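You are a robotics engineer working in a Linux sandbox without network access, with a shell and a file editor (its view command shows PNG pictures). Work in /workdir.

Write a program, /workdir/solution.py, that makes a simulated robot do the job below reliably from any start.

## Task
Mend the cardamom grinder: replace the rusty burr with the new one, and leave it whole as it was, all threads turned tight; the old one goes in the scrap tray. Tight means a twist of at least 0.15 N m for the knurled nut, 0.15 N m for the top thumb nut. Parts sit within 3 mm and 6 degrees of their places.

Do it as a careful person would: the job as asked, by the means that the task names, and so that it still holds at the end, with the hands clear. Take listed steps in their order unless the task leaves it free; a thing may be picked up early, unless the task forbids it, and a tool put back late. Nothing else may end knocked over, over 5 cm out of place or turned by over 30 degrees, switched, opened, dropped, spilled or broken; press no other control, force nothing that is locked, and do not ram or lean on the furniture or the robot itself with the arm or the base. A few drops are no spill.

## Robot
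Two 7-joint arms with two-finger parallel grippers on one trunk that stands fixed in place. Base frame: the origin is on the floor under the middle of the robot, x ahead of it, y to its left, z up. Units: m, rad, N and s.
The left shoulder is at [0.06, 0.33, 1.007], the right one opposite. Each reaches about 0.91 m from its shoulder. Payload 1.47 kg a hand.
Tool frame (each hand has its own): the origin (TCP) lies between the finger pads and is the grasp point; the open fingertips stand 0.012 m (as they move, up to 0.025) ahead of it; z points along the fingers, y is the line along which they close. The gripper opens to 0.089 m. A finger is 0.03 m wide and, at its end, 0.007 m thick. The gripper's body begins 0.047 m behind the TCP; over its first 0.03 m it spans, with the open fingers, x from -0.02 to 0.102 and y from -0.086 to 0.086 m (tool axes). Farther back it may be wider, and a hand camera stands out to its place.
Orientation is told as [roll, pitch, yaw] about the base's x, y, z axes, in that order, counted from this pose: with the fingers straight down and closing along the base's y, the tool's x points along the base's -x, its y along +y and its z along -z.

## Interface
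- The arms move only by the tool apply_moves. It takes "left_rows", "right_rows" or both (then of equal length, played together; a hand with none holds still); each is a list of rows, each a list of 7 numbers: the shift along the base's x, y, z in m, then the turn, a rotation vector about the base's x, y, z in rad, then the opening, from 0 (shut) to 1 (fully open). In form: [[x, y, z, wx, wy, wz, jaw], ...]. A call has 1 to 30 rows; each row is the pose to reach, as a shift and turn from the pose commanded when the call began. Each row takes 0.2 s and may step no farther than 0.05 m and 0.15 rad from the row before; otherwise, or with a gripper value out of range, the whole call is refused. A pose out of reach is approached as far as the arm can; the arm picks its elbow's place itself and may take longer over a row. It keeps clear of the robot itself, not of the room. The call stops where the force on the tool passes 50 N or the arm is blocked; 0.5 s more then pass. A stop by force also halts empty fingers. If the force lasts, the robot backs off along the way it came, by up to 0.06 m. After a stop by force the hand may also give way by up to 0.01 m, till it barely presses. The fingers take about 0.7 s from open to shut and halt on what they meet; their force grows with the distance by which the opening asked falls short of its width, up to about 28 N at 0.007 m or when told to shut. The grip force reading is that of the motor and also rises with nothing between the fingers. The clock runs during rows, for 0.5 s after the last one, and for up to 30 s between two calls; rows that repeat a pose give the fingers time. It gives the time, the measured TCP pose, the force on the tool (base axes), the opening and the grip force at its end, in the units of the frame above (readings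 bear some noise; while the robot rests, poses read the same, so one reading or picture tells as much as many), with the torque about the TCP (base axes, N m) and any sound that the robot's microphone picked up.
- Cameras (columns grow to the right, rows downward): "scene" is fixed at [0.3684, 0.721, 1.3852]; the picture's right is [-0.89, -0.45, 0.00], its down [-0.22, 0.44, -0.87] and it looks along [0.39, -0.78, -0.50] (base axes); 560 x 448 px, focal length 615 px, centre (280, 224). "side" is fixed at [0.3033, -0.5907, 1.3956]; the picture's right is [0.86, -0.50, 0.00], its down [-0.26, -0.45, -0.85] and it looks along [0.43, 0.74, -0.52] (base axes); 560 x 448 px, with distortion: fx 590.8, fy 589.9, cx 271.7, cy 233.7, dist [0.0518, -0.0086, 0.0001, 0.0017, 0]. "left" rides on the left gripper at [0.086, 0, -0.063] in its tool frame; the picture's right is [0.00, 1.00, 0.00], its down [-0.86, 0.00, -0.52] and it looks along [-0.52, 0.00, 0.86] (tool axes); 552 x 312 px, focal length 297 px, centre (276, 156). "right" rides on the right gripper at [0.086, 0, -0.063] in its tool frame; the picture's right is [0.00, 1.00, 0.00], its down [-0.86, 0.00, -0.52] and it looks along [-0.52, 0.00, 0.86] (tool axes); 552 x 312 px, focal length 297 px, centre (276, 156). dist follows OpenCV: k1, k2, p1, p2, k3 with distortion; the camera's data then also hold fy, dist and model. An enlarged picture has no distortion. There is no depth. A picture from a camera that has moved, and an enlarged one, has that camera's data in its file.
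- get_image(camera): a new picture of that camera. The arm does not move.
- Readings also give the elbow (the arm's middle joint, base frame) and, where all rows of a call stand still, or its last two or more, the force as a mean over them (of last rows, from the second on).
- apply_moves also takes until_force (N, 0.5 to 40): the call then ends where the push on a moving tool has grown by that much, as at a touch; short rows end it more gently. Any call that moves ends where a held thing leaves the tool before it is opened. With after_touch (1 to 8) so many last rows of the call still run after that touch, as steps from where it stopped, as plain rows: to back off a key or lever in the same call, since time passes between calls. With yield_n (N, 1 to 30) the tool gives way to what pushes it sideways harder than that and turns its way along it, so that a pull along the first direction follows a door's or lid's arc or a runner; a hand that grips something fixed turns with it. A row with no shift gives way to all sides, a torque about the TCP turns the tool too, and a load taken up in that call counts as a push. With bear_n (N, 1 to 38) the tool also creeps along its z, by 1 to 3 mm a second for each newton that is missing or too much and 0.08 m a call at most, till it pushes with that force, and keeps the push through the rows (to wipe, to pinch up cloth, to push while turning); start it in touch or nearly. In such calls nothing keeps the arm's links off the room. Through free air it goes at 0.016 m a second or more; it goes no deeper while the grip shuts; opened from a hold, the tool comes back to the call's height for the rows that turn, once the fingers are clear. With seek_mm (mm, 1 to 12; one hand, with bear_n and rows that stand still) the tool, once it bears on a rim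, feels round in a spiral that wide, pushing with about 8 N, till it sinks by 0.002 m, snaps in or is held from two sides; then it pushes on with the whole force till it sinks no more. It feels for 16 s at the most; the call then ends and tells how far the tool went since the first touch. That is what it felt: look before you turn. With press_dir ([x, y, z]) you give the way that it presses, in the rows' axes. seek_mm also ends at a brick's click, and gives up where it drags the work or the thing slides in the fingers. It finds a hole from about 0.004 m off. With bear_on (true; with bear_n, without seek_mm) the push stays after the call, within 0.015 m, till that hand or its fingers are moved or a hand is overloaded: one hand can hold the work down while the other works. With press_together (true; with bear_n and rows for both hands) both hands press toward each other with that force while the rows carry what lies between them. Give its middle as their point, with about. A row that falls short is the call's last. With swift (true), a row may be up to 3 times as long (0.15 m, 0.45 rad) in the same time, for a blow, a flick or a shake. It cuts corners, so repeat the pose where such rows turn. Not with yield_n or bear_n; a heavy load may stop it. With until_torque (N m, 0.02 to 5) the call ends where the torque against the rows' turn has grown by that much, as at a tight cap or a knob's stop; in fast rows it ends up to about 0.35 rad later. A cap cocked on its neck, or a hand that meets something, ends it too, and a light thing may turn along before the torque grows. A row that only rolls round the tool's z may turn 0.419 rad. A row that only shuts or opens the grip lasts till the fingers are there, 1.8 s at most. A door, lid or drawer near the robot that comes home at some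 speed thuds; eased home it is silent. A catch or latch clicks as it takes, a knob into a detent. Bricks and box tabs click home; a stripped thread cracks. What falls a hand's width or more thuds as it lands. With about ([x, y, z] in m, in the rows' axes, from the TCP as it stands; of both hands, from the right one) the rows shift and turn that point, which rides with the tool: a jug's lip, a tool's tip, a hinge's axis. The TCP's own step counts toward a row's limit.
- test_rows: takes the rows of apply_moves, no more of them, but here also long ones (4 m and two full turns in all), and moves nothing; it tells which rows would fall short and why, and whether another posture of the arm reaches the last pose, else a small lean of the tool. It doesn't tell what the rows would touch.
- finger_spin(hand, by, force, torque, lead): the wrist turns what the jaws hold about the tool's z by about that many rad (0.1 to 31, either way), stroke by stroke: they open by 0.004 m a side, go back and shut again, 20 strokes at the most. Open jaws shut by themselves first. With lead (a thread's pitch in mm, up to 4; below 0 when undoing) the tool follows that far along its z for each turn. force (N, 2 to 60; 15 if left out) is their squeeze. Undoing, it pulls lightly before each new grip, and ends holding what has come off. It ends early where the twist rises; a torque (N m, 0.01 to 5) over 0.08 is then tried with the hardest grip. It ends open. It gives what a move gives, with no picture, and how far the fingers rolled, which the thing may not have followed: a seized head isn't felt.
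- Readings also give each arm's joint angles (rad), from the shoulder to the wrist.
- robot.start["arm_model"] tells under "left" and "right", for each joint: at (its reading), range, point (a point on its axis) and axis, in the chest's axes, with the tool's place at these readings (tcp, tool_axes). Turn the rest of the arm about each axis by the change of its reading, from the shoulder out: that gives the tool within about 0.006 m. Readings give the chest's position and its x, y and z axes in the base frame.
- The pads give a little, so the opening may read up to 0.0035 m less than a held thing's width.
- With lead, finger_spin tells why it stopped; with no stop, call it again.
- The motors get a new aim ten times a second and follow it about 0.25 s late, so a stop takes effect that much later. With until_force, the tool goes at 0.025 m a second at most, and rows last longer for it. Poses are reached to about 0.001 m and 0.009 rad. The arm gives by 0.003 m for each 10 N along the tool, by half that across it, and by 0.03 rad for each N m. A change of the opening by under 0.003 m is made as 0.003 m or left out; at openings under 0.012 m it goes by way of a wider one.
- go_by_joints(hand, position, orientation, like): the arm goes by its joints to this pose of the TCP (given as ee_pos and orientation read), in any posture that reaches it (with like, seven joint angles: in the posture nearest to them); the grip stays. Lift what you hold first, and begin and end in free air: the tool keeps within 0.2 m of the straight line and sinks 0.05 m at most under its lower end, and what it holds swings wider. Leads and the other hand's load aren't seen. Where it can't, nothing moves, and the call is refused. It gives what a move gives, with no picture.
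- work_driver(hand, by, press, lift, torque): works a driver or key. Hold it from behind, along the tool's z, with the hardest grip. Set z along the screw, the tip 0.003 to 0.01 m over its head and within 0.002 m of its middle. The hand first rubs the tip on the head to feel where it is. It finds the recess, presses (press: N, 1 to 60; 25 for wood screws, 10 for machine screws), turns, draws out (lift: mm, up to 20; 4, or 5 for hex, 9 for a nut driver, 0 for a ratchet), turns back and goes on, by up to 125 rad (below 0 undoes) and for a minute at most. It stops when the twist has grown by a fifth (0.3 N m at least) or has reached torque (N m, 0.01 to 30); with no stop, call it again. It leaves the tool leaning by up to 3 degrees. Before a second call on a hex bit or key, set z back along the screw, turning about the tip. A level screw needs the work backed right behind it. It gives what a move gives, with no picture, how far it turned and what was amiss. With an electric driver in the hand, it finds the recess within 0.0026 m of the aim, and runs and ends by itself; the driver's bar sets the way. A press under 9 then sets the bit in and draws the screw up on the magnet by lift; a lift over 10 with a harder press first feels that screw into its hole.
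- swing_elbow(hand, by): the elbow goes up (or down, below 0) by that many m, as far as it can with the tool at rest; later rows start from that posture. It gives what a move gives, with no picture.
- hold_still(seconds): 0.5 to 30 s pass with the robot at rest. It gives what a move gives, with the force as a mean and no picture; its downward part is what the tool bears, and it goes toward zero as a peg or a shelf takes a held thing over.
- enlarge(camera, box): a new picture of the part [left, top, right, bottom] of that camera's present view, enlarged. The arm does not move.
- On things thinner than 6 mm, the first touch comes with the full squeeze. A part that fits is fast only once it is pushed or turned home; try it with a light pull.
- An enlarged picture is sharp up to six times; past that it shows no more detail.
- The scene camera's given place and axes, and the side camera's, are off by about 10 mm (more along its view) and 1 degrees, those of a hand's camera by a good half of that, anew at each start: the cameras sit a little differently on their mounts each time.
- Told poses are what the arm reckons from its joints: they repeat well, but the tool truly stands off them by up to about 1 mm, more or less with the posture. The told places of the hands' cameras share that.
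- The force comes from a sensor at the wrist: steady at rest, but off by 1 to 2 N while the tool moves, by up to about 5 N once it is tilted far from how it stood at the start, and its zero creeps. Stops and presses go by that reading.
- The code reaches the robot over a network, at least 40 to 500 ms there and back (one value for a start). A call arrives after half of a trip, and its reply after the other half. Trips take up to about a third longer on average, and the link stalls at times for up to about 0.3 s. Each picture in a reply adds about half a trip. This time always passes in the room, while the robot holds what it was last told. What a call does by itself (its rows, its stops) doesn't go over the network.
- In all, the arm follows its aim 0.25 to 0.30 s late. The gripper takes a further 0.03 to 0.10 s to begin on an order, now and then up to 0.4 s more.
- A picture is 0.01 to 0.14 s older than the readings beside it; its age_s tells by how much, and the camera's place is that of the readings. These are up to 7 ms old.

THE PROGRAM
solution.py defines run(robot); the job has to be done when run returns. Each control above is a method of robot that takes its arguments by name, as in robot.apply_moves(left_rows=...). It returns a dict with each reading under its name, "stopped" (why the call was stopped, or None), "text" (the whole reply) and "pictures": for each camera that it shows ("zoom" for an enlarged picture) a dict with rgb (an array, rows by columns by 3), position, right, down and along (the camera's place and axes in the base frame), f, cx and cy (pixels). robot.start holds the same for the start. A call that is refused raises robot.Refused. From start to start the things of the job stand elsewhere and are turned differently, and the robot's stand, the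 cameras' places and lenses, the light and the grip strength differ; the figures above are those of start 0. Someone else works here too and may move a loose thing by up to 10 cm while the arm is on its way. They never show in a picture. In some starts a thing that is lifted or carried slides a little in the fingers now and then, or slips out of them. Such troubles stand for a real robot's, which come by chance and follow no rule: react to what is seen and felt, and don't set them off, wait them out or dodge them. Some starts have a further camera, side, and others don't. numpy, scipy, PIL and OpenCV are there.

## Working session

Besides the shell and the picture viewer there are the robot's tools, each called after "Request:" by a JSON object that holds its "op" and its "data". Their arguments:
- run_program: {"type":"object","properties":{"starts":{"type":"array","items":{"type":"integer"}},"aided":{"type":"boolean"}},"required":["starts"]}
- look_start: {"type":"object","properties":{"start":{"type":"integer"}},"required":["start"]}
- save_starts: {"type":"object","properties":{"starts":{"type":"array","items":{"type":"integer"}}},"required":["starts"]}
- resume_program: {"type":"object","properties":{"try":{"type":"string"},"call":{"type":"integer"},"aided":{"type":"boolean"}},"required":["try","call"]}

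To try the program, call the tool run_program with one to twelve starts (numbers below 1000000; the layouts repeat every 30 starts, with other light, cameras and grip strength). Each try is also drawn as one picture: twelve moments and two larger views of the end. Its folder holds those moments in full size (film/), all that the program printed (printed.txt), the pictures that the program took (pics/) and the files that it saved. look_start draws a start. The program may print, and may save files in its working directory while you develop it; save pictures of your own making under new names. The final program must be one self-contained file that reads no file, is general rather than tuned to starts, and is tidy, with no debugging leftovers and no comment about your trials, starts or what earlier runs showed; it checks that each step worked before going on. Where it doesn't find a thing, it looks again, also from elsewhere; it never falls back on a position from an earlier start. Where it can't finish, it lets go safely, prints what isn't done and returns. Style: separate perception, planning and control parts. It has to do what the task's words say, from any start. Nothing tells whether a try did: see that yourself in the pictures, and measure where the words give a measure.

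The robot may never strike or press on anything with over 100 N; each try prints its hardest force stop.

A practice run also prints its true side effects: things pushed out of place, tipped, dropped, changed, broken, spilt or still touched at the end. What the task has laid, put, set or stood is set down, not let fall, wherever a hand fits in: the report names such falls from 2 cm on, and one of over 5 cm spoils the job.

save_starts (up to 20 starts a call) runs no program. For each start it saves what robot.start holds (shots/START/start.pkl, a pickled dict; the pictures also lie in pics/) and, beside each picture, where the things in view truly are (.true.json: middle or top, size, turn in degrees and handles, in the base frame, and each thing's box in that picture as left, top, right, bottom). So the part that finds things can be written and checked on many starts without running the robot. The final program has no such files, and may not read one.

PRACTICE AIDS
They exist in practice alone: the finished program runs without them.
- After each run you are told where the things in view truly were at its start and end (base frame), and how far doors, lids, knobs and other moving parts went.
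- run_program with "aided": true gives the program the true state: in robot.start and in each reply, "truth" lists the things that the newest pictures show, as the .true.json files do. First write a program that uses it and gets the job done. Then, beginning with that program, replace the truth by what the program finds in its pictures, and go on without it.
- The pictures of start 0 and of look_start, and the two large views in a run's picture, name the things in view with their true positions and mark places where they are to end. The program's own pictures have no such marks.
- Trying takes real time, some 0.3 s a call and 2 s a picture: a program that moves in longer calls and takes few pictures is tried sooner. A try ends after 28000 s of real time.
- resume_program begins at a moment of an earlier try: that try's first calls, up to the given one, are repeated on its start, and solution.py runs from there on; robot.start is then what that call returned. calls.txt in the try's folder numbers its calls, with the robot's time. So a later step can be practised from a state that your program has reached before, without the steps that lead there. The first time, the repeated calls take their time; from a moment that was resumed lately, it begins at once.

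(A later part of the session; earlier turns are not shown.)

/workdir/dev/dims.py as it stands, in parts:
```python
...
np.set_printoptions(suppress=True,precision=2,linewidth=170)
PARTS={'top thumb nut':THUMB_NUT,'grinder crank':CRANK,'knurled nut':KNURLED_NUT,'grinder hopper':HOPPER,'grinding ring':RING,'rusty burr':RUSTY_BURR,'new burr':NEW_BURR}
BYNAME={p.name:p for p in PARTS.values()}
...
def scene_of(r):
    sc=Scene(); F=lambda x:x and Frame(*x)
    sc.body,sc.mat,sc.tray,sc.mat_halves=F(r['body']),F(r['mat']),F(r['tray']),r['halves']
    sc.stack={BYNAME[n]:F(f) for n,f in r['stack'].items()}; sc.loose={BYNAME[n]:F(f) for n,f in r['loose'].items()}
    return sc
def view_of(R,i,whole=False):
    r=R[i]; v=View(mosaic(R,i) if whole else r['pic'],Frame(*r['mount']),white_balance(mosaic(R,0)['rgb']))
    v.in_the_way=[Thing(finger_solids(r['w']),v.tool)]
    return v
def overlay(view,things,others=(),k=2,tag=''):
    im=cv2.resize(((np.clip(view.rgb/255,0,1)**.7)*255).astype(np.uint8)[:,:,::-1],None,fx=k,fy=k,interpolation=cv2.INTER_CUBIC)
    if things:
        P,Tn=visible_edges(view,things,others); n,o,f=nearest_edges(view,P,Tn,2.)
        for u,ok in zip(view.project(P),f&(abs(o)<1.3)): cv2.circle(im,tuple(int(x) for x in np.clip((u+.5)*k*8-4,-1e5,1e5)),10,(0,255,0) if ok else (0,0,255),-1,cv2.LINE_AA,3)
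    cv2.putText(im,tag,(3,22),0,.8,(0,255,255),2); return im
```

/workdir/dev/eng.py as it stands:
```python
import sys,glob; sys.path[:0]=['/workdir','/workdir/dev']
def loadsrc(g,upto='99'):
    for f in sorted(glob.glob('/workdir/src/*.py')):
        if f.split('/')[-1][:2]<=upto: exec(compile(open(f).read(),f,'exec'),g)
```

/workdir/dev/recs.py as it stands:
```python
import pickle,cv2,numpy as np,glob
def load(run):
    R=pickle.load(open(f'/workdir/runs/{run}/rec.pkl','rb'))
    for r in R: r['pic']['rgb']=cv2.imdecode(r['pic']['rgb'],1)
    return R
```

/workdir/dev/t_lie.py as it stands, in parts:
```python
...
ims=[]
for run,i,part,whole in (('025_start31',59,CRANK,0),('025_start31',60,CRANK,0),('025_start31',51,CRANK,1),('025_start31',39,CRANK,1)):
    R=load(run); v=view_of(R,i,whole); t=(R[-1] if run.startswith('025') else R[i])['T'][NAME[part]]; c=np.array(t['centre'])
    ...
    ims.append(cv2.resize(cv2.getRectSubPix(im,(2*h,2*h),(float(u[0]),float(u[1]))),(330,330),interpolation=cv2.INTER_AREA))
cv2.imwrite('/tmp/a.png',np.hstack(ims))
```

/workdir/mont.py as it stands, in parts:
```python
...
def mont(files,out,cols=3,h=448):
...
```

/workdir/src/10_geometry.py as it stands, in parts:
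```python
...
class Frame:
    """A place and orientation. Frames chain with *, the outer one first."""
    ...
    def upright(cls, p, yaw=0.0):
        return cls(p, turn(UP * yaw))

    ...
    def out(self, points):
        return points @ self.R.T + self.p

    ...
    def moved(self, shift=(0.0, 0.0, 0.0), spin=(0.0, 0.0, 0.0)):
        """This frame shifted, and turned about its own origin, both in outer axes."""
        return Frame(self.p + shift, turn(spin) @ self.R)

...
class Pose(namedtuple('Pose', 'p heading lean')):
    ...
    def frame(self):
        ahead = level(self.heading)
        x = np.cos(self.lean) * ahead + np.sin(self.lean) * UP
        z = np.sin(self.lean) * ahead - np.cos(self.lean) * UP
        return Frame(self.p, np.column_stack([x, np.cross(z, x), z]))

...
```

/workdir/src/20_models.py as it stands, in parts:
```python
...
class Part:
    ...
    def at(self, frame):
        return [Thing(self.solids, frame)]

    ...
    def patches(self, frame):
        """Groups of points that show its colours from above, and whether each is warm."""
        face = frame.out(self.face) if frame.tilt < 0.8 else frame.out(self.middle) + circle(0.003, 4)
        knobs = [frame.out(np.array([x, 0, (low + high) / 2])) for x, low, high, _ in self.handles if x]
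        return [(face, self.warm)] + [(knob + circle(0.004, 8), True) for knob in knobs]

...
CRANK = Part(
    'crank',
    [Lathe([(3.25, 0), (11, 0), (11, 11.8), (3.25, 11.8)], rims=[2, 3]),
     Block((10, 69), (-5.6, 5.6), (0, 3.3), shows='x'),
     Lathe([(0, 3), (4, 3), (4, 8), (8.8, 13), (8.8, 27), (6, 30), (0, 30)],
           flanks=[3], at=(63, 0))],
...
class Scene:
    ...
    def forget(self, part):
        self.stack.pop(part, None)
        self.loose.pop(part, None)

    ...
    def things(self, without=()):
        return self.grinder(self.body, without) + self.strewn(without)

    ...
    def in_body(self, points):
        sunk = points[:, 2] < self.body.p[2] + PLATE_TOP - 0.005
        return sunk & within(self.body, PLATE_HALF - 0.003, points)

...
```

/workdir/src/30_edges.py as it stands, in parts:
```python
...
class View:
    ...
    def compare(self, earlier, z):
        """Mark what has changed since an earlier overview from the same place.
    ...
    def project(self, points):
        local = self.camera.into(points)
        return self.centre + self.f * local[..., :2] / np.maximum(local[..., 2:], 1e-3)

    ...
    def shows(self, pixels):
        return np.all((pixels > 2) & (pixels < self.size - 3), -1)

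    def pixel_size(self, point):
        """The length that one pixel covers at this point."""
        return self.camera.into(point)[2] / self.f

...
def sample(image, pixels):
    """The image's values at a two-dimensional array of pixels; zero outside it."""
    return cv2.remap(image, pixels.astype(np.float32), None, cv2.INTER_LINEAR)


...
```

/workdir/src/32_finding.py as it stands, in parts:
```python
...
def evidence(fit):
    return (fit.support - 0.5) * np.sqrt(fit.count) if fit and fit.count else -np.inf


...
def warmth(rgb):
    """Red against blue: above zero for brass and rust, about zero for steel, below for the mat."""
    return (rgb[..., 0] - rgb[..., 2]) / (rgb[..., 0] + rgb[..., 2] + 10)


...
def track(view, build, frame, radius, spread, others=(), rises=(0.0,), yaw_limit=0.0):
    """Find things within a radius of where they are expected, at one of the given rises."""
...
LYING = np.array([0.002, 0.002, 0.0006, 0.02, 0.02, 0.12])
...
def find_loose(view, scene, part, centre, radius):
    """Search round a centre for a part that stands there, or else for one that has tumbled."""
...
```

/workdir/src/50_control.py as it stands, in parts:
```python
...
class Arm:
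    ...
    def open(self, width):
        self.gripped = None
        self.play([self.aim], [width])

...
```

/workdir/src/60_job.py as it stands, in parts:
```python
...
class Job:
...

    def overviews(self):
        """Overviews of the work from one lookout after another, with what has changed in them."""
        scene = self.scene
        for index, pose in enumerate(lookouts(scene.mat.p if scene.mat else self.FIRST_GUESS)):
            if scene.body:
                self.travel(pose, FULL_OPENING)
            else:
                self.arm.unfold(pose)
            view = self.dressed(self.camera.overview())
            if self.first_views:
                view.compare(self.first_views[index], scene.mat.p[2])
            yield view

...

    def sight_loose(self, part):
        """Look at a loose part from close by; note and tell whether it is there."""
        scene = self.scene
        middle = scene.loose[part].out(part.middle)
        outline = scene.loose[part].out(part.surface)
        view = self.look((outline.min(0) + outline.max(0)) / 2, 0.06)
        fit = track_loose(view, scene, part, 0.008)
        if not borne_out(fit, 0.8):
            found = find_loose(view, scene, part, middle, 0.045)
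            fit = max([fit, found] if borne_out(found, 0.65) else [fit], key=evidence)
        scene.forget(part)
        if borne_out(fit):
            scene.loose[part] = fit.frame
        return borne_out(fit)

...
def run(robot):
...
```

```bash
cd /workdir && cat > dev/t_drop.py <<'E'
"t_drop.py RUN... : every search for a part that has left the fingers, redone offline"
from dims import *
import time,re
from multiprocessing import Pool
NAME={v:k for k,v in PARTS.items()}
def one(run):
    R=load(run); L=open(f'/workdir/runs/{run}/log.txt').read().split('\n'); part=None; out=[]; ims=[]; c4=0
    for l in L:
        m=re.match(r'Trouble with the (.*): it left',l)
        if m: part=BYNAME[m[1]]; k=0; c4=0
        if 'shut_on' in l: part=None
        m=re.match(r'\d+ pic(\d+) (\S+)',l)
        if not(m and part): continue
        i=int(m[1]); whole='overviews' in m[2]
        if whole:
            c4+=1
            if c4%4!=1 or k>4: continue
        elif 'sight_loose' not in m[2]: continue
        r=R[i+3*whole]; t=r['T'][NAME[part]]
        if t['tilt']<15 and not ALL: continue
        v=view_of(R,i,whole); sc=scene_of(r); sc.forget(part); c=np.array(t['centre'])
        if whole: v.compare(view_of(R,8+4*k,True),.737); k+=1
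        t0=time.time(); guess=Frame(*r['loose'][part.name]).out(part.middle) if part.name in r['loose'] else c
        f=find_loose(v,sc,part,sc.mat.p if whole else guess,.42 if whole else .045)
        if f is None: out.append(f'{run[-8:]} {i} {part.name} None seen={v.shows(v.project(c))}'); continue
        cc=f.frame.out(np.array([.0305*(part is CRANK),0,part.height/2]))
        out.append(f"{run[-8:]} {i}{'o'*whole} {part.name} sup {f.support:.2f} n {f.count} ev {evidence(f):.1f} e {np.round((cc-c)*1e3)} tilt {np.degrees(f.frame.tilt):.0f}/{t['tilt']} {time.time()-t0:.1f}s")
        if f.count:
            im=overlay(v,part.at(f.frame),k=2); u=(v.project(cc)*2).astype(int); h=int(2*max(.024,part.radius*1.2)/v.pixel_size(f.frame.p))
            im=cv2.resize(cv2.getRectSubPix(im,(2*h,2*h),tuple(float(x) for x in np.clip(u,0,v.size*2-1))),(170,170),interpolation=cv2.INTER_AREA); cv2.putText(im,f'{run[-3:]}:{i}',(2,14),0,.5,(0,255,255),1); ims.append(im)
    return out,ims
ALL='all' in sys.argv
R=Pool(2).map(one,[a for a in sys.argv[1:] if a!='all'],1); ims=sum((r[1] for r in R),[])
print(*sum((r[0] for r in R),[]),sep='\n')
if ims: mont(ims,'/tmp/a.png',9,170)
E
cd dev; time OMP_NUM_THREADS=1 python3 t_drop.py 030_start{114,116,117,119,120,121,123,124,125}
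```

```text
start114 33o crank sup 0.19 n 57 ev -2.3 e [114. 384.  -8.] tilt 0/90 7.6s
start114 48o hopper sup 0.86 n 112 ev 3.8 e [ 1.  2. -1.] tilt 71/69 4.7s
start114 52o hopper sup 0.44 n 57 ev -0.5 e [ 50. -76.  74.] tilt 88/69 5.8s
start114 56o hopper sup 0.57 n 42 ev 0.5 e [20. 31. -0.] tilt 69/69 6.3s
start114 60o hopper sup 0.68 n 141 ev 2.1 e [ 2.  1. -1.] tilt 70/69 8.5s
start114 64o hopper sup 0.36 n 55 ev -1.0 e [-10.  13.  -8.] tilt 0/69 6.2s
start116 45o rusty burr sup 0.73 n 52 ev 1.7 e [-1.  2. -2.] tilt 99/100 0.8s
start116 49o rusty burr sup 0.77 n 52 ev 1.9 e [-1.  2. -2.] tilt 99/100 3.5s
start116 53o rusty burr sup 0.79 n 52 ev 2.1 e [-1.  2. -2.] tilt 99/100 5.8s
start116 57o rusty burr sup 0.73 n 52 ev 1.7 e [-1.  2. -2.] tilt 99/100 4.7s
start116 61o rusty burr sup 0.79 n 52 ev 2.1 e [-1.  2. -2.] tilt 99/100 6.1s
start117 66o hopper sup 0.68 n 230 ev 2.8 e [-2.  1. -1.] tilt 180/180 6.4s
start117 70o hopper sup 0.46 n 74 ev -0.3 e [131.  -7.  11.] tilt 69/180 5.1s
start117 74o hopper sup 0.41 n 143 ev -1.1 e [113. -17.  17.] tilt 88/180 5.7s
start117 78o hopper sup 0.28 n 123 ev -2.4 e [ 62. 300.  13.] tilt 88/180 3.6s
start117 82o hopper sup 0.71 n 278 ev 3.5 e [-1.  0. -1.] tilt 179/180 5.2s
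start121 30o thumb nut sup 0.67 n 12 ev 0.6 e [-32. -14. -35.] tilt 90/88 0.4s
start121 34o thumb nut sup 0.43 n 14 ev -0.3 e [  1.  -1. -36.] tilt 0/88 0.5s
start121 38o thumb nut sup 0.57 n 30 ev 0.4 e [  4. -12. -36.] tilt 0/88 0.4s
start121 42o thumb nut sup 0.93 n 14 ev 1.6 e [ -5.  -8. -36.] tilt 180/88 0.5s
start121 48o crank sup 0.60 n 135 ev 1.2 e [ 1.  1. -0.] tilt 89/90 3.0s
start121 52o crank sup 0.57 n 138 ev 0.8 e [ 5. -7. -1.] tilt 92/90 3.5s
start121 56 crank sup 0.60 n 48 ev 0.7 e [-12. -33.  -1.] tilt 90/90 5.1s
start121 57o crank sup 0.57 n 135 ev 0.8 e [ 1.  1. -0.] tilt 89/90 76.4s
start123 42o grinding ring sup 0.99 n 131 ev 5.6 e [-0.  1. -1.] tilt 0/180 0.3s
start123 46 grinding ring sup 0.85 n 124 ev 3.9 e [-1.  1. -1.] tilt 0/180 1.0s
start125 48o hopper sup 0.86 n 162 ev 4.6 e [1. 2. 1.] tilt 85/86 9.1s
start125 52o hopper sup 0.21 n 130 ev -3.3 e [215.  43.  79.] tilt 88/86 5.5s
start125 56o hopper sup 0.34 n 86 ev -1.5 e [217.  36.  79.] tilt 88/86 4.5s
start125 60o hopper sup 0.76 n 155 ev 3.3 e [-1.  2.  1.] tilt 84/86 9.6s
start125 64o hopper sup 0.79 n 122 ev 3.2 e [2. 2. 0.] tilt 86/86 9.2s
real	2m15.410s
user	3m44.354s
sys	0m2.344s
```

View /tmp/a.png

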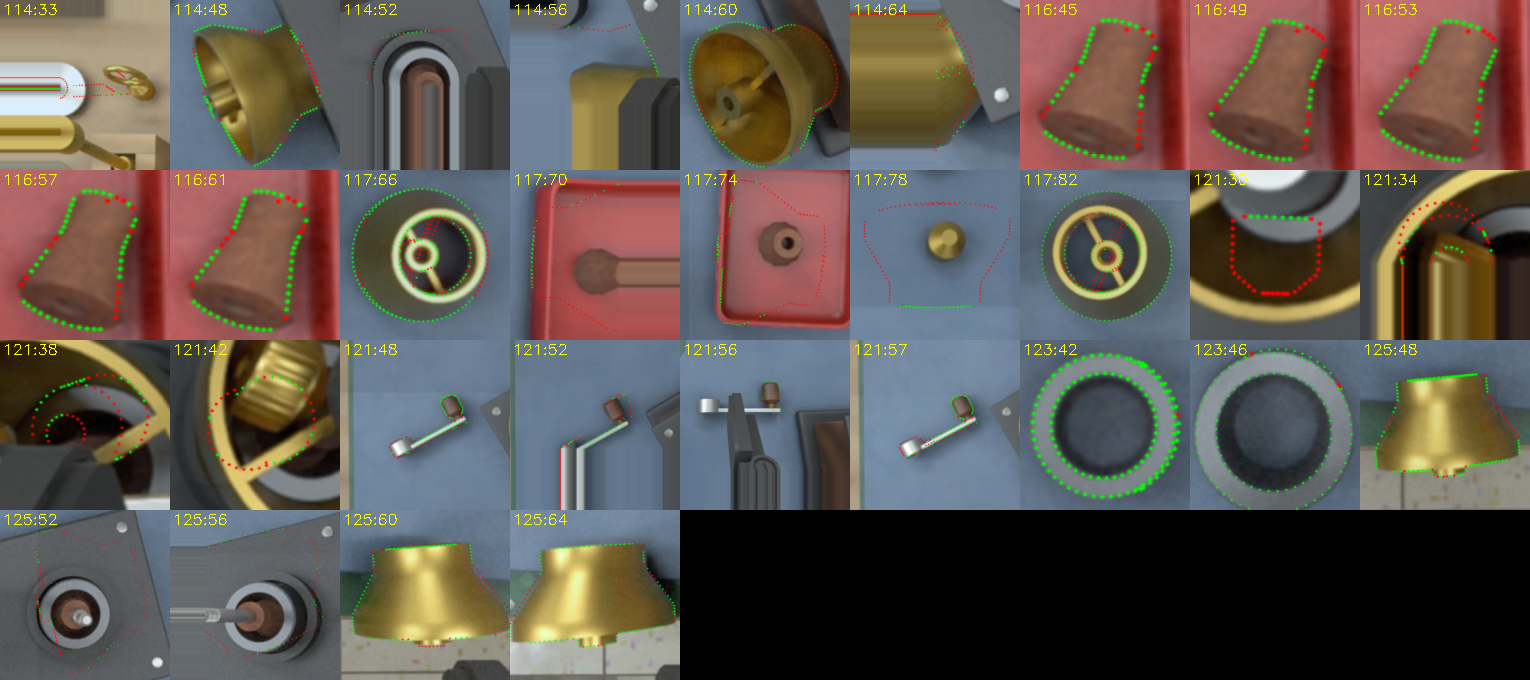

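```bash
cd /workdir/dev && cat > t_one.py <<'E'
from dims import *
ims=[]
for run,i,whole,ref in (('030_start121',48,1,8),('030_start114',33,1,8),('030_start121',56,0,0),('025_start31',59,0,0),('025_start31',60,0,0),('025_start31',39,1,8)):
    R=load(run); r=R[i+3*whole]; v=view_of(R,i,whole); sc=scene_of(r); sc.forget(CRANK); t=(R[-1] if run<'03' else r)['T']['grinder crank']; c=np.array(t['centre']); print(t)
    best=None
    for lie in CRANK.tumbles:
        for yaw in np.radians(t['yaw'])+np.array([0.]):
            f=Frame.upright((0,0,.737),yaw)*lie; f=f.moved((c-f.out(np.array([.0305,0,.015])))*[1,1,0])
            fit=track(v,CRANK.at,f,.004,LYING,sc.things())
            if best is None or evidence(fit)>evidence(best): best=fit
    f=best; w=[warmth(sample(v.rgb,v.project(p[None]))).round(2) for p,_ in CRANK.patches(f.frame)]
    print(run,i,f.support,f.count,np.degrees(f.frame.tilt),w,sc.in_body(f.frame.out(CRANK.surface)).sum())
    cc=f.frame.out(np.array([.0305,0,.015])); im=overlay(v,CRANK.at(f.frame),sc.things(),k=3); u=(v.project(cc)*3); h=int(3*.055/v.pixel_size(cc))
    ims.append(cv2.resize(cv2.getRectSubPix(im,(2*h,2*h),tuple(float(x) for x in np.clip(u,0,v.size*3-1))),(480,480),interpolation=cv2.INTER_AREA))
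mont(ims,'/tmp/a.png',3,480)
E
python3 t_one.py
```

```text
{'name': 'grinder crank', 'centre': [0.672, 0.245, 0.747], 'size': [0.083, 0.022, 0.03], 'yaw': -61.0, 'tilt': 90, 'foot_top_z': [0.735, 0.759]}
030_start121 48 0.6296296296296297 135 89.3084034089442 [array([[-0.02, -0.03, -0.03, -0.02]], dtype=float32), array([[0.18, 0.12, 0.1 , 0.12, 0.16, 0.19, 0.27, 0.26]], dtype=float32)] 0
{'name': 'grinder crank', 'centre': [0.717, 0.121, 0.747], 'size': [0.083, 0.022, 0.03], 'yaw': 104.0, 'tilt': 90, 'foot_top_z': [0.735, 0.759]}
030_start114 33 0.8403361344537815 119 89.59781323172146 [array([[-0.04, -0.08, -0.05, -0.02]], dtype=float32), array([[0.15, 0.11, 0.08, 0.06, 0.09, 0.11, 0.22, 0.22]], dtype=float32)] 0
{'name': 'grinder crank', 'centre': [0.672, 0.245, 0.747], 'size': [0.083, 0.022, 0.03], 'yaw': -61.0, 'tilt': 90, 'foot_top_z': [0.735, 0.759]}
030_start121 56 0.7777777777777778 135 87.6566371050732 [array([[-0.03, -0.04, -0.03, -0.02]], dtype=float32), array([[0.13, 0.08, 0.1 , 0.13, 0.13, 0.17, 0.21, 0.2 ]], dtype=float32)] 0
{'name': 'grinder crank', 'centre': [0.663, 0.214, 0.747], 'size': [0.083, 0.022, 0.03], 'yaw': 31.0, 'tilt': 90, 'foot_top_z': [0.735, 0.759]}
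025_start31 59 0.7435897435897436 117 89.47338372524565 [array([[-0.03, -0.03, -0.04, -0.17]], dtype=float32), array([[0.16, 0.18, 0.1 , 0.14, 0.23, 0.25, 0.23, 0.16]], dtype=float32)] 0
{'name': 'grinder crank', 'centre': [0.663, 0.214, 0.747], 'size': [0.083, 0.022, 0.03], 'yaw': 31.0, 'tilt': 90, 'foot_top_z': [0.735, 0.759]}
025_start31 60 0.9102564102564102 156 90.34975240432011 [array([[-0.04, -0.04, -0.03, -0.03]], dtype=float32), array([[0.13, 0.12, 0.09, 0.13, 0.21, 0.24, 0.19, 0.16]], dtype=float32)] 0
{'name': 'grinder crank', 'centre': [0.663, 0.214, 0.747], 'size': [0.083, 0.022, 0.03], 'yaw': 31.0, 'tilt': 90, 'foot_top_z': [0.735, 0.759]}
025_start31 39 0.8717948717948718 117 89.55170023122197 [array([[-0.04, -0.03, -0.01, -0.03]], dtype=float32), array([[0.15, 0.12, 0.11, 0.13, 0.18, 0.22, 0.2 , 0.17]], dtype=float32)] 0
```

View /tmp/a.png

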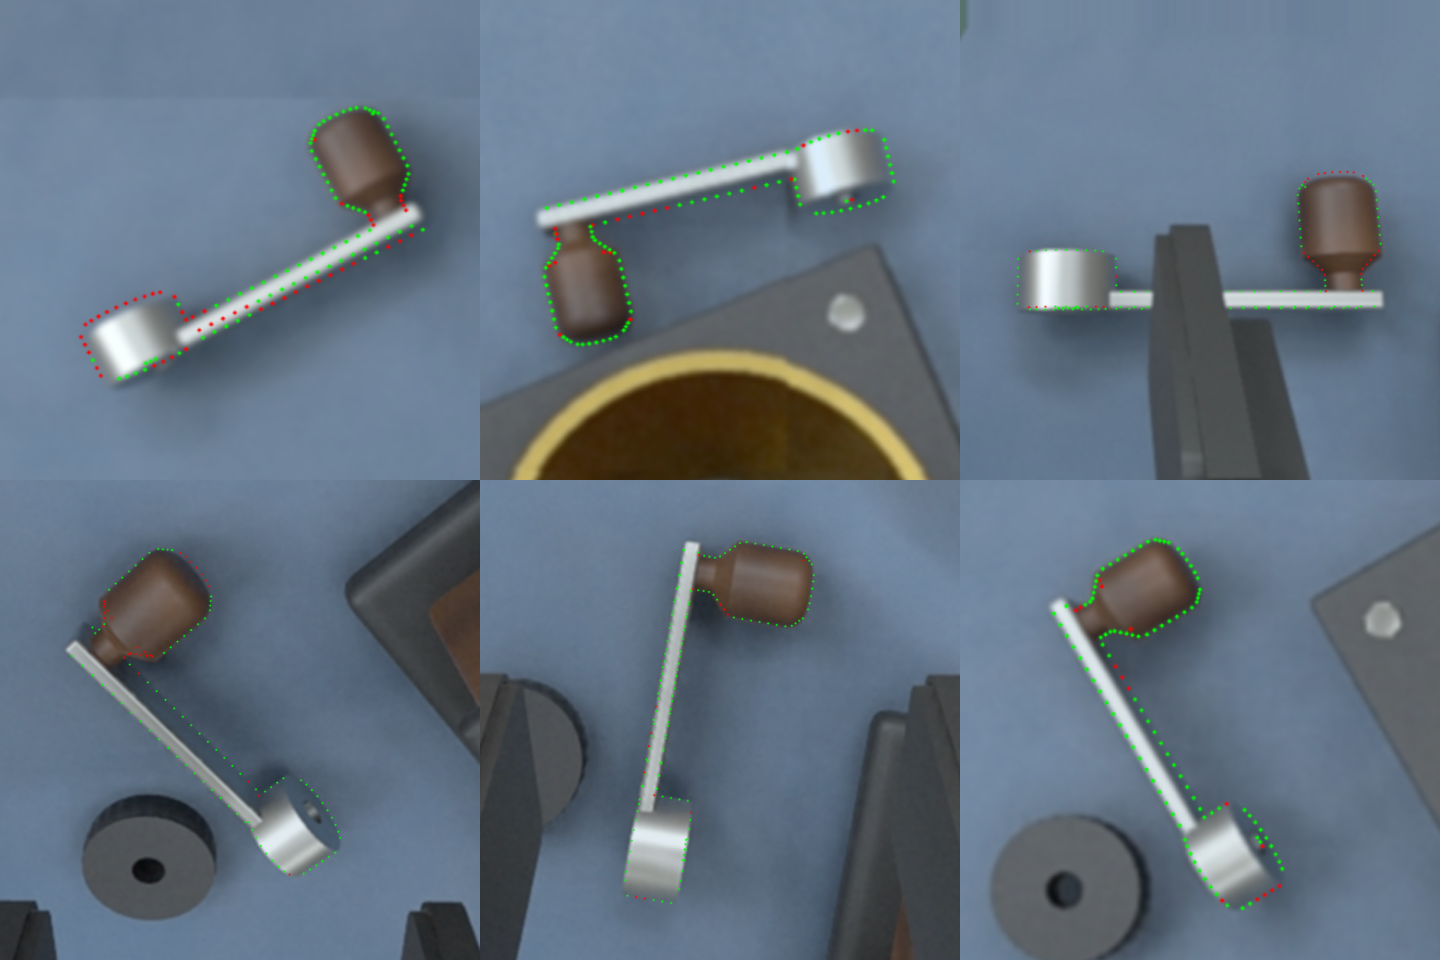

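```bash
cd /workdir; ls; wc -l src/*; cat build.sh; cat src/10_geometry.py src/20_models.py
```

```text
build.sh
dev
lg.sh
m.png
m2.png
m_scene.png
mont.py
pics
runs
shots
solution.py
src
start0
summ.py
top.txt
tr.sh
  110 src/10_geometry.py
  295 src/20_models.py
  181 src/30_edges.py
  282 src/32_finding.py
  376 src/40_planning.py
  266 src/50_control.py
  634 src/60_job.py
 2144 total
#!/bin/sh
# build.sh            -> final solution.py ; build.sh dev [extra.py] -> with logging harness (+ experiment)
cd /workdir; cat src/*.py > solution.py
[ "$1" = dev ] && cat dev/harness.py $2 $3 >> solution.py
python3 -c "import ast;ast.parse(open('solution.py').read())" && python3 -B -c "import solution" && wc -l solution.py
"""Mend the cardamom grinder: take it apart, scrap the rusty burr, build it up round the new one.

The left arm does the work and its hand camera does the seeing. The file has five parts:
geometry and the models of the things, perception, planning, control, and the job itself.
Units are m, rad, N and s, except in the tables of shapes, which are in mm.
"""
from collections import namedtuple
from copy import copy
from functools import lru_cache
from itertools import product

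import cv2
import numpy as np
from scipy.optimize import least_squares
from scipy.spatial.transform import Rotation

# ======================================================================================
# Geometry
# ======================================================================================

MM = 0.001
UP = np.array([0.0, 0.0, 1.0])


def wrap(angle):
    return (angle + np.pi) % (2 * np.pi) - np.pi


def level(angle):
    """The level unit vector with this heading."""
    return np.array([np.cos(angle), np.sin(angle), 0.0])


def turn(vector):
    """The rotation matrix of a rotation vector."""
    return Rotation.from_rotvec(vector).as_matrix()


def span(low, high, step):
    """Evenly spaced values from low to high, at most a step apart."""
    return np.linspace(low, high, int(np.ceil((high - low) / step - 1e-9)) + 1)


def lattice(x, y, z):
    return np.stack(np.meshgrid(x, y, z, indexing='ij'), -1).reshape(-1, 3)


def apart(a, b):
    """The level distance between two points."""
    return float(np.hypot(a[0] - b[0], a[1] - b[1]))


class Frame:
    """A place and orientation. Frames chain with *, the outer one first."""

    def __init__(self, p=(0.0, 0.0, 0.0), R=np.eye(3)):
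        self.p, self.R = np.array(p, float), np.array(R, float)

    @classmethod
    def upright(cls, p, yaw=0.0):
        return cls(p, turn(UP * yaw))

    def __mul__(self, inner):
        return Frame(self.out(inner.p), self.R @ inner.R)

    def inverse(self):
        return Frame(-self.p @ self.R, self.R.T)

    def out(self, points):
        return points @ self.R.T + self.p

    def into(self, points):
        return (points - self.p) @ self.R

    def moved(self, shift=(0.0, 0.0, 0.0), spin=(0.0, 0.0, 0.0)):
        """This frame shifted, and turned about its own origin, both in outer axes."""
        return Frame(self.p + shift, turn(spin) @ self.R)

    @property
    def yaw(self):
        return float(np.arctan2(self.R[1, 0], self.R[0, 0]))

    @property
    def tilt(self):
        return float(np.arccos(np.clip(self.R[2, 2], -1, 1)))


class Pose(namedtuple('Pose', 'p heading lean')):
    """A pose of the tool whose jaws close along a level line.

    The camera stands out towards the heading; with a lean the fingers point that way too.
    """

    @property
    def frame(self):
        ahead = level(self.heading)
        x = np.cos(self.lean) * ahead + np.sin(self.lean) * UP
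        z = np.sin(self.lean) * ahead - np.cos(self.lean) * UP
        return Frame(self.p, np.column_stack([x, np.cross(z, x), z]))

    def shifted(self, shift):
        return self._replace(p=self.p + shift)

    def at_height(self, z):
        return self.shifted(UP * (z - self.p[2]))

    def towards(self, other, share):
        return Pose(*(a + (b - a) * share for a, b in zip(self, other)))


# ======================================================================================
# Models of the things
# ======================================================================================

class Lathe:
    """A solid of revolution about an upright axis.

    Its profile is a closed line of (radius, height) corners. The corners listed as rims show
    as circles; the sides that begin at the corners listed as flanks show in outline.
    """
    CELL = 0.25 * MM

    def __init__(self, profile, rims=(), flanks=(), at=(0, 0)):
        self.profile = np.array(profile, float) * MM
        self.rims, self.flanks = rims, flanks
        self.at = np.array([*at, 0.0]) * MM
        self.centred = not self.at.any()
        radius, top = self.profile.max(0)
        self.low = self.at + [-radius, -radius, self.profile[:, 1].min()]
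        self.high = self.at + [radius, radius, top]
        section = np.zeros((int(top / self.CELL) + 3, int(1.5 * radius / self.CELL) + 3), np.uint8)
        cv2.fillPoly(section, [np.round(self.profile / self.CELL).astype(np.int32)], 1)
        self.section = cv2.erode(section, np.ones((5, 5), np.uint8))
        line = [a + (b - a) * share for a, b in zip(self.profile, np.roll(self.profile, -1, 0))
                for share in span(0, 1, 0.008 / np.linalg.norm(b - a))[:-1]]
        self.surface = np.vstack([self.at + circle(r, int(8 + 600 * r), z) for r, z in line])

    def holds(self, points):
        """Which points within the solid's bounds lie in it."""
        r = np.hypot(points[..., 0] - self.at[0], points[..., 1] - self.at[1])
        row, column = (points[..., 2] / self.CELL).astype(int), (r / self.CELL).astype(int)
        return self.section[row, column] > 0

    def edges(self, eye, every=False):
        """Points on the edges that show, or on every edge, and the edges' directions."""
        radii, heights = self.profile.T
        rims = np.flatnonzero(radii) if every else list(self.rims)
        flanks = np.flatnonzero(np.diff(heights) > 0) if every else self.flanks
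        for r, z in self.profile[rims]:
            out = circle(1.0, int(12 + 1800 * r))
            yield self.at + r * out + z * UP, np.cross(UP, out)
        x, y, height = eye - self.at
        for i in flanks:
            (r0, z0), (r1, z1) = self.profile[i:i + 2]
            cosine = (r0 + (r1 - r0) / (z1 - z0) * (height - z0)) / max(np.hypot(x, y), 1e-6)
            for side in (-1, 1) if abs(cosine) < 1 else ():
                out = level(np.arctan2(y, x) + side * np.arccos(cosine))
                yield straight_edge(self.at + r0 * out + z0 * UP, self.at + r1 * out + z1 * UP)


class Block:
    """A box. The sides of its top that run along the named axes show as edges."""
    centred = False

    def __init__(self, x, y, z, shows=''):
        self.low, self.high = np.array([x, y, z], float).T * MM
        self.shows = shows
        points = lattice(*(span(a, b, 0.01) for a, b in zip(self.low, self.high)))
        self.surface = points[~self.holds(points)]

    def holds(self, points):
        return np.all((points > self.low + 0.4 * MM) & (points < self.high - 0.4 * MM), -1)

    def edges(self, eye, every=False):
        (x0, y0, z0), (x1, y1, z1) = self.low, self.high
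        for z in (z0, z1) if every else (z1,):
            sides = {'x': [((x0, y, z), (x1, y, z)) for y in (y0, y1)],
                     'y': [((x, y0, z), (x, y1, z)) for x in (x0, x1)]}
            for axis in self.shows:
                for a, b in sides[axis]:
                    yield straight_edge(np.array(a), np.array(b))


def circle(radius, count, z=0.0):
    angles = np.linspace(0, 2 * np.pi, count, endpoint=False)
    return np.column_stack([radius * np.cos(angles), radius * np.sin(angles), np.full(count, z)])


def straight_edge(a, b):
    length = np.linalg.norm(b - a)
    count = int(3 + 300 * length)
    shares = (np.arange(count)[:, None] + 0.5) / count
    return a + (b - a) * shares, np.tile((b - a) / length, (count, 1))


def surface_of(solids):
    return np.vstack([solid.surface for solid in solids])


Thing = namedtuple('Thing', 'solids frame')
Handle = namedtuple('Handle', 'x low high width')


class Part:
    """A part of the grinder. Its frame lies at its foot, on the axis of its bore.

    seat: the height of its foot when fitted.  leans: the tool's leans that serve at the shaft.
    handles: the cylinders on it that the jaws can close on; the first one serves at the shaft.
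    face: a circle (radius, height) on its top that shows its colour, which is warm or grey.
    A handle off its axis is a wooden knob.
    tumbles: the turns (rotation vectors in degrees) in which it may lie after a fall.
    period: the turn after which it looks the same, 0 if it is round.
    pitch: its thread's, 0 if it has none.
    """

    def __init__(self, name, solids, seat, handles, face, warm,
                 leans=(0.0,), tumbles=(), period=0.0, pitch=0.0):
        self.name, self.solids, self.warm, self.leans = name, solids, warm, leans
        self.seat, self.pitch, self.period = seat * MM, pitch * MM, period
        self.handles = [Handle(*handle) for handle in np.array(handles) * MM]
        self.grip, self.width = self.handles[0].low, self.handles[0].width
        self.opening, self.middle = self.width + SLACK, UP * self.handles[0].high / 2
        self.face = circle(face[0] * MM, 8, face[1] * MM)
        self.surface = surface_of(solids)
        self.height = self.surface[:, 2].max()
        self.radius = np.hypot(*self.surface[:, :2].T).max()
        self.tumbles = [self.lying(turn(spin)) for spin in np.radians(tumbles)]

    def at(self, frame):
        return [Thing(self.solids, frame)]

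    def lying(self, R):
        """Its frame when it lies, turned thus, on the ground over the origin."""
        return Frame((*-(R @ self.middle)[:2], -(self.surface @ R[2]).min()), R)

    def patches(self, frame):
        """Groups of points that show its colours from above, and whether each is warm."""
        face = frame.out(self.face) if frame.tilt < 0.8 else frame.out(self.middle) + circle(0.003, 4)
        knobs = [frame.out(np.array([x, 0, (low + high) / 2])) for x, low, high, _ in self.handles if x]
        return [(face, self.warm)] + [(knob + circle(0.004, 8), True) for knob in knobs]

    def bearing(self, frame):
        """The heading that the jaws have to suit; any serves for a round part that stands."""
        if abs(frame.R[2, 2]) < 0.9:
            return float(np.arctan2(frame.R[1, 2], frame.R[0, 2]))
        return frame.yaw if self.period else 0.0


BODY = [
    Block((-68, 68), (-68, 68), (0, 12)),
    Block((-59.7, 59.7), (-59.7, 59.7), (12, 67.2), shows='xy'),
    *(Lathe([(0, 68), (3.5, 68), (3.5, 69.1), (0, 69.1)], rims=[2], at=(x, y))
      for x in (-47.8, 47.8) for y in (-47.8, 47.8)),
    Lathe([(24.8, 68), (30.8, 68), (30.8, 76.6), (24.8, 76.6)], rims=[2, 3]),
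    Lathe([(0, 68), (4.1, 68), (4, 142), (2.75, 143), (3.1, 164), (2, 166), (0, 166)],
          rims=[5], flanks=[1, 3])]
PLATE_HALF, PLATE_TOP, SHAFT_TOP = 0.060, 0.068, 0.166
THREAD_TURNS = 6
TIGHT, FIRM = 0.15, 0.54
SLACK = 0.013

BURR = [Lathe([(4.3, 0), (14, 0), (8.6, 21), (9, 31.6), (4.3, 31.6)], rims=[3, 4], flanks=[2])]
RUSTY_BURR, NEW_BURR = (
    Part(name, BURR, seat=68, handles=[(0, 20.3, 31.6, 18), (0, 0, 9, 27.5)], face=(6.6, 31.6),
         warm=warm, leans=(0.66,), tumbles=[(99, 0, 0), (180, 0, 0)])
    for name, warm in (('rusty burr', True), ('new burr', False)))
RING = Part(
    'grinding ring',
    [Lathe([(16, 0), (22.7, 0), (22.5, 21), (21.9, 22), (16.2, 22)], rims=[1, 3, 4], flanks=[1])],
    seat=68, handles=[(0, 10.8, 22, 45.5)], face=(19, 22), warm=False, leans=(0.66,),
    tumbles=[(90, 0, 0)])
HOPPER = Part(
    'hopper',
    [Lathe([(24, 0), (27, 0), (27, 12), (42.9, 39), (42.9, 50), (39.8, 50), (39.8, 41), (24, 14)],
           rims=[4, 5]),
     Lathe([(4.5, 38), (9.9, 38), (10, 57.8), (4.5, 57.8)], rims=[2, 3], flanks=[1]),
     Block((-37, 37), (-1.9, 1.9), (38, 45.7), shows='x')],
    seat=76, handles=[(0, 40, 57.8, 20), (0, 47, 57.8, 20), (0, 0, 12, 54)], face=(41.3, 50),
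    warm=True, leans=(0.0, 0.15, 0.3), tumbles=[(69, 0, 0), (88, 0, 0), (180, 0, 0)], period=np.pi)
KNURLED_NUT = Part(
    'knurled nut',
    [Lathe([(4.3, 0), (17.1, 0), (17, 9.8), (4.3, 9.8)], rims=[1, 2, 3], flanks=[1])],
    seat=134, handles=[(0, 1.5, 9.8, 33)], face=(11, 9.8), warm=False, tumbles=[(90, 0, 0)],
    pitch=1.25)
CRANK = Part(
    'crank',
    [Lathe([(3.25, 0), (11, 0), (11, 11.8), (3.25, 11.8)], rims=[2, 3]),
     Block((10, 69), (-5.6, 5.6), (0, 3.3), shows='x'),
     Lathe([(0, 3), (4, 3), (4, 8), (8.8, 13), (8.8, 27), (6, 30), (0, 30)],
           flanks=[3], at=(63, 0))],
    seat=144, handles=[(0, 1.8, 11.8, 22), (0, 4.5, 11.8, 22), (63, 11, 27, 17.6)],
    face=(7, 11.8), warm=False, tumbles=[(90, 1.6, -1.6), (-90, 1.6, 1.6)], period=2 * np.pi)
THUMB_NUT = Part(
    'thumb nut',
    [Lathe([(0, 0), (12.1, 0), (12, 15), (5, 21), (0, 21)], rims=[1, 2, 3], flanks=[1])],
    seat=156, handles=[(0, 1.8, 15, 24)], face=(4, 21), warm=True,
    tumbles=[(90, 0, 0), (180, 0, 0)], pitch=1.0)
ABOVE_BURR = [RING, HOPPER, KNURLED_NUT, CRANK, THUMB_NUT]
DRAG = {CRANK: (0.08, 0.06)}  # how far a part turns along as its nut runs down and is tightened

TRAY = [Block((-55, 55), (-45, 45), (0, 4)),
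        *(Block((-55, 55), y, (0, 22)) for y in ((-45, -41), (41, 45))),
        *(Block(x, (-45, 45), (0, 22)) for x in ((-55, -51), (51, 55)))]
TRAY_INSIDE, TRAY_FLOOR = np.array([0.051, 0.041]), 0.004
MAT_THICKNESS = 0.012
SOMETHING = [Lathe([(0, 0), (45, 0), (45, 45), (0, 45)])]

HAND = [Block((-20, 20), (-65, 65), (-77, -46)),
        Block((-38, 38), (-58, 58), (-150, -77)),
        Block((-64, -38), (-25, 25), (-120, -73)),
        Block((66, 106), (-25, 25), (-85, -45)),
        Block((38, 75), (-12, 12), (-125, -73)),
        Block((-45, 45), (-45, 45), (-280, -150)),
        Block((-110, -45), (-80, 80), (-280, -215))]
CAMERA_IN_TOOL = Frame((0.0862, 0.0, -0.0631),
                       [[0.0, -0.856, -0.517], [1.0, 0.0, 0.0], [0.0, -0.517, 0.856]])
SHOULDER = np.array([0.06, 0.33, 1.007])
FULL_OPENING = 0.089
FINGER_HALF = 0.015


def azimuth(point):
    """The heading from the shoulder to the point; the wrist is mid-range at this heading."""
    return float(np.arctan2(point[1] - SHOULDER[1], point[0] - SHOULDER[0]))


def finger_reach(opening):
    """How far the fingertips stand ahead of the TCP; they swing on an arc."""
    return np.sqrt(0.055 ** 2 - (0.0355 - (FULL_OPENING - opening) / 2) ** 2) - 0.030


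@lru_cache(maxsize=64)
def finger_solids(opening):
    """The two fingers in the tool frame."""
    tip, pad = finger_reach(opening) / MM, opening / 2 / MM
    steps = [(15, 8, (tip - 20, tip)), (15, 22, (tip - 45, tip - 20)),
             (18, max(40, 60 - pad), (-50, tip - 45))]
    return [Block((-half, half), sorted((side * pad, side * (pad + thick))), z)
            for half, thick, z in steps for side in (-1, 1)]


def within(frame, half_sizes, points):
    """Which points lie over the rectangle round this frame."""
    return np.all(np.abs(frame.into(points)[..., :2]) < half_sizes, -1)


class Scene:
    """What is known of where the things are.

    stack holds frames within the body's, loose holds frames within the base's. At a surprise the
    ground looked wrong; a decoy looked like a part from afar, but not from close by.
    """

    def __init__(self):
        self.mat = self.mat_halves = self.tray = self.body = None
        self.stack = {part: Frame(UP * part.seat) for part in (RUSTY_BURR, *ABOVE_BURR)}
        self.loose = {}
        self.surprises = []
        self.decoys = []

    def place_of(self, part):
        return self.body * self.stack[part] if part in self.stack else self.loose[part]

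    def forget(self, part):
        self.stack.pop(part, None)
        self.loose.pop(part, None)

    def grinder(self, body, without=()):
        """The body, put at this frame, and the parts on its shaft."""
        return [Thing(BODY, body)] + [Thing(part.solids, body * frame)
                                      for part, frame in self.stack.items() if part not in without]

    def strewn(self, without=()):
        """The things that are not on the grinder's shaft."""
        tray = [Thing(TRAY, self.tray)] if self.tray else []
        return tray + [Thing(part.solids, frame)
                       for part, frame in self.loose.items() if part not in without]

    def obstacles(self, without=()):
        """The things, and room for something unknown wherever the ground looked wrong."""
        return self.things(without) + [Thing(SOMETHING, Frame(place)) for place in self.surprises]

    def things(self, without=()):
        return self.grinder(self.body, without) + self.strewn(without)

    def on_mat(self, points, margin=0.0):
        return within(self.mat, self.mat_halves - margin, points)

    def in_body(self, points):
        sunk = points[:, 2] < self.body.p[2] + PLATE_TOP - 0.005
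        return sunk & within(self.body, PLATE_HALF - 0.003, points)

    def in_tray(self, points, margin=0.0):
        return within(self.tray, TRAY_INSIDE - margin, points)

    def grounded(self, points):
        """These points, put on whatever level surface lies there."""
        height = np.where(self.on_mat(points), 0.0, -MAT_THICKNESS)
        if self.tray:
            height[self.in_tray(points)] = TRAY_FLOOR
        if self.body:
            height[within(self.body, PLATE_HALF, points)] = PLATE_TOP
        return np.column_stack([points[:, :2], self.mat.p[2] + height])
```

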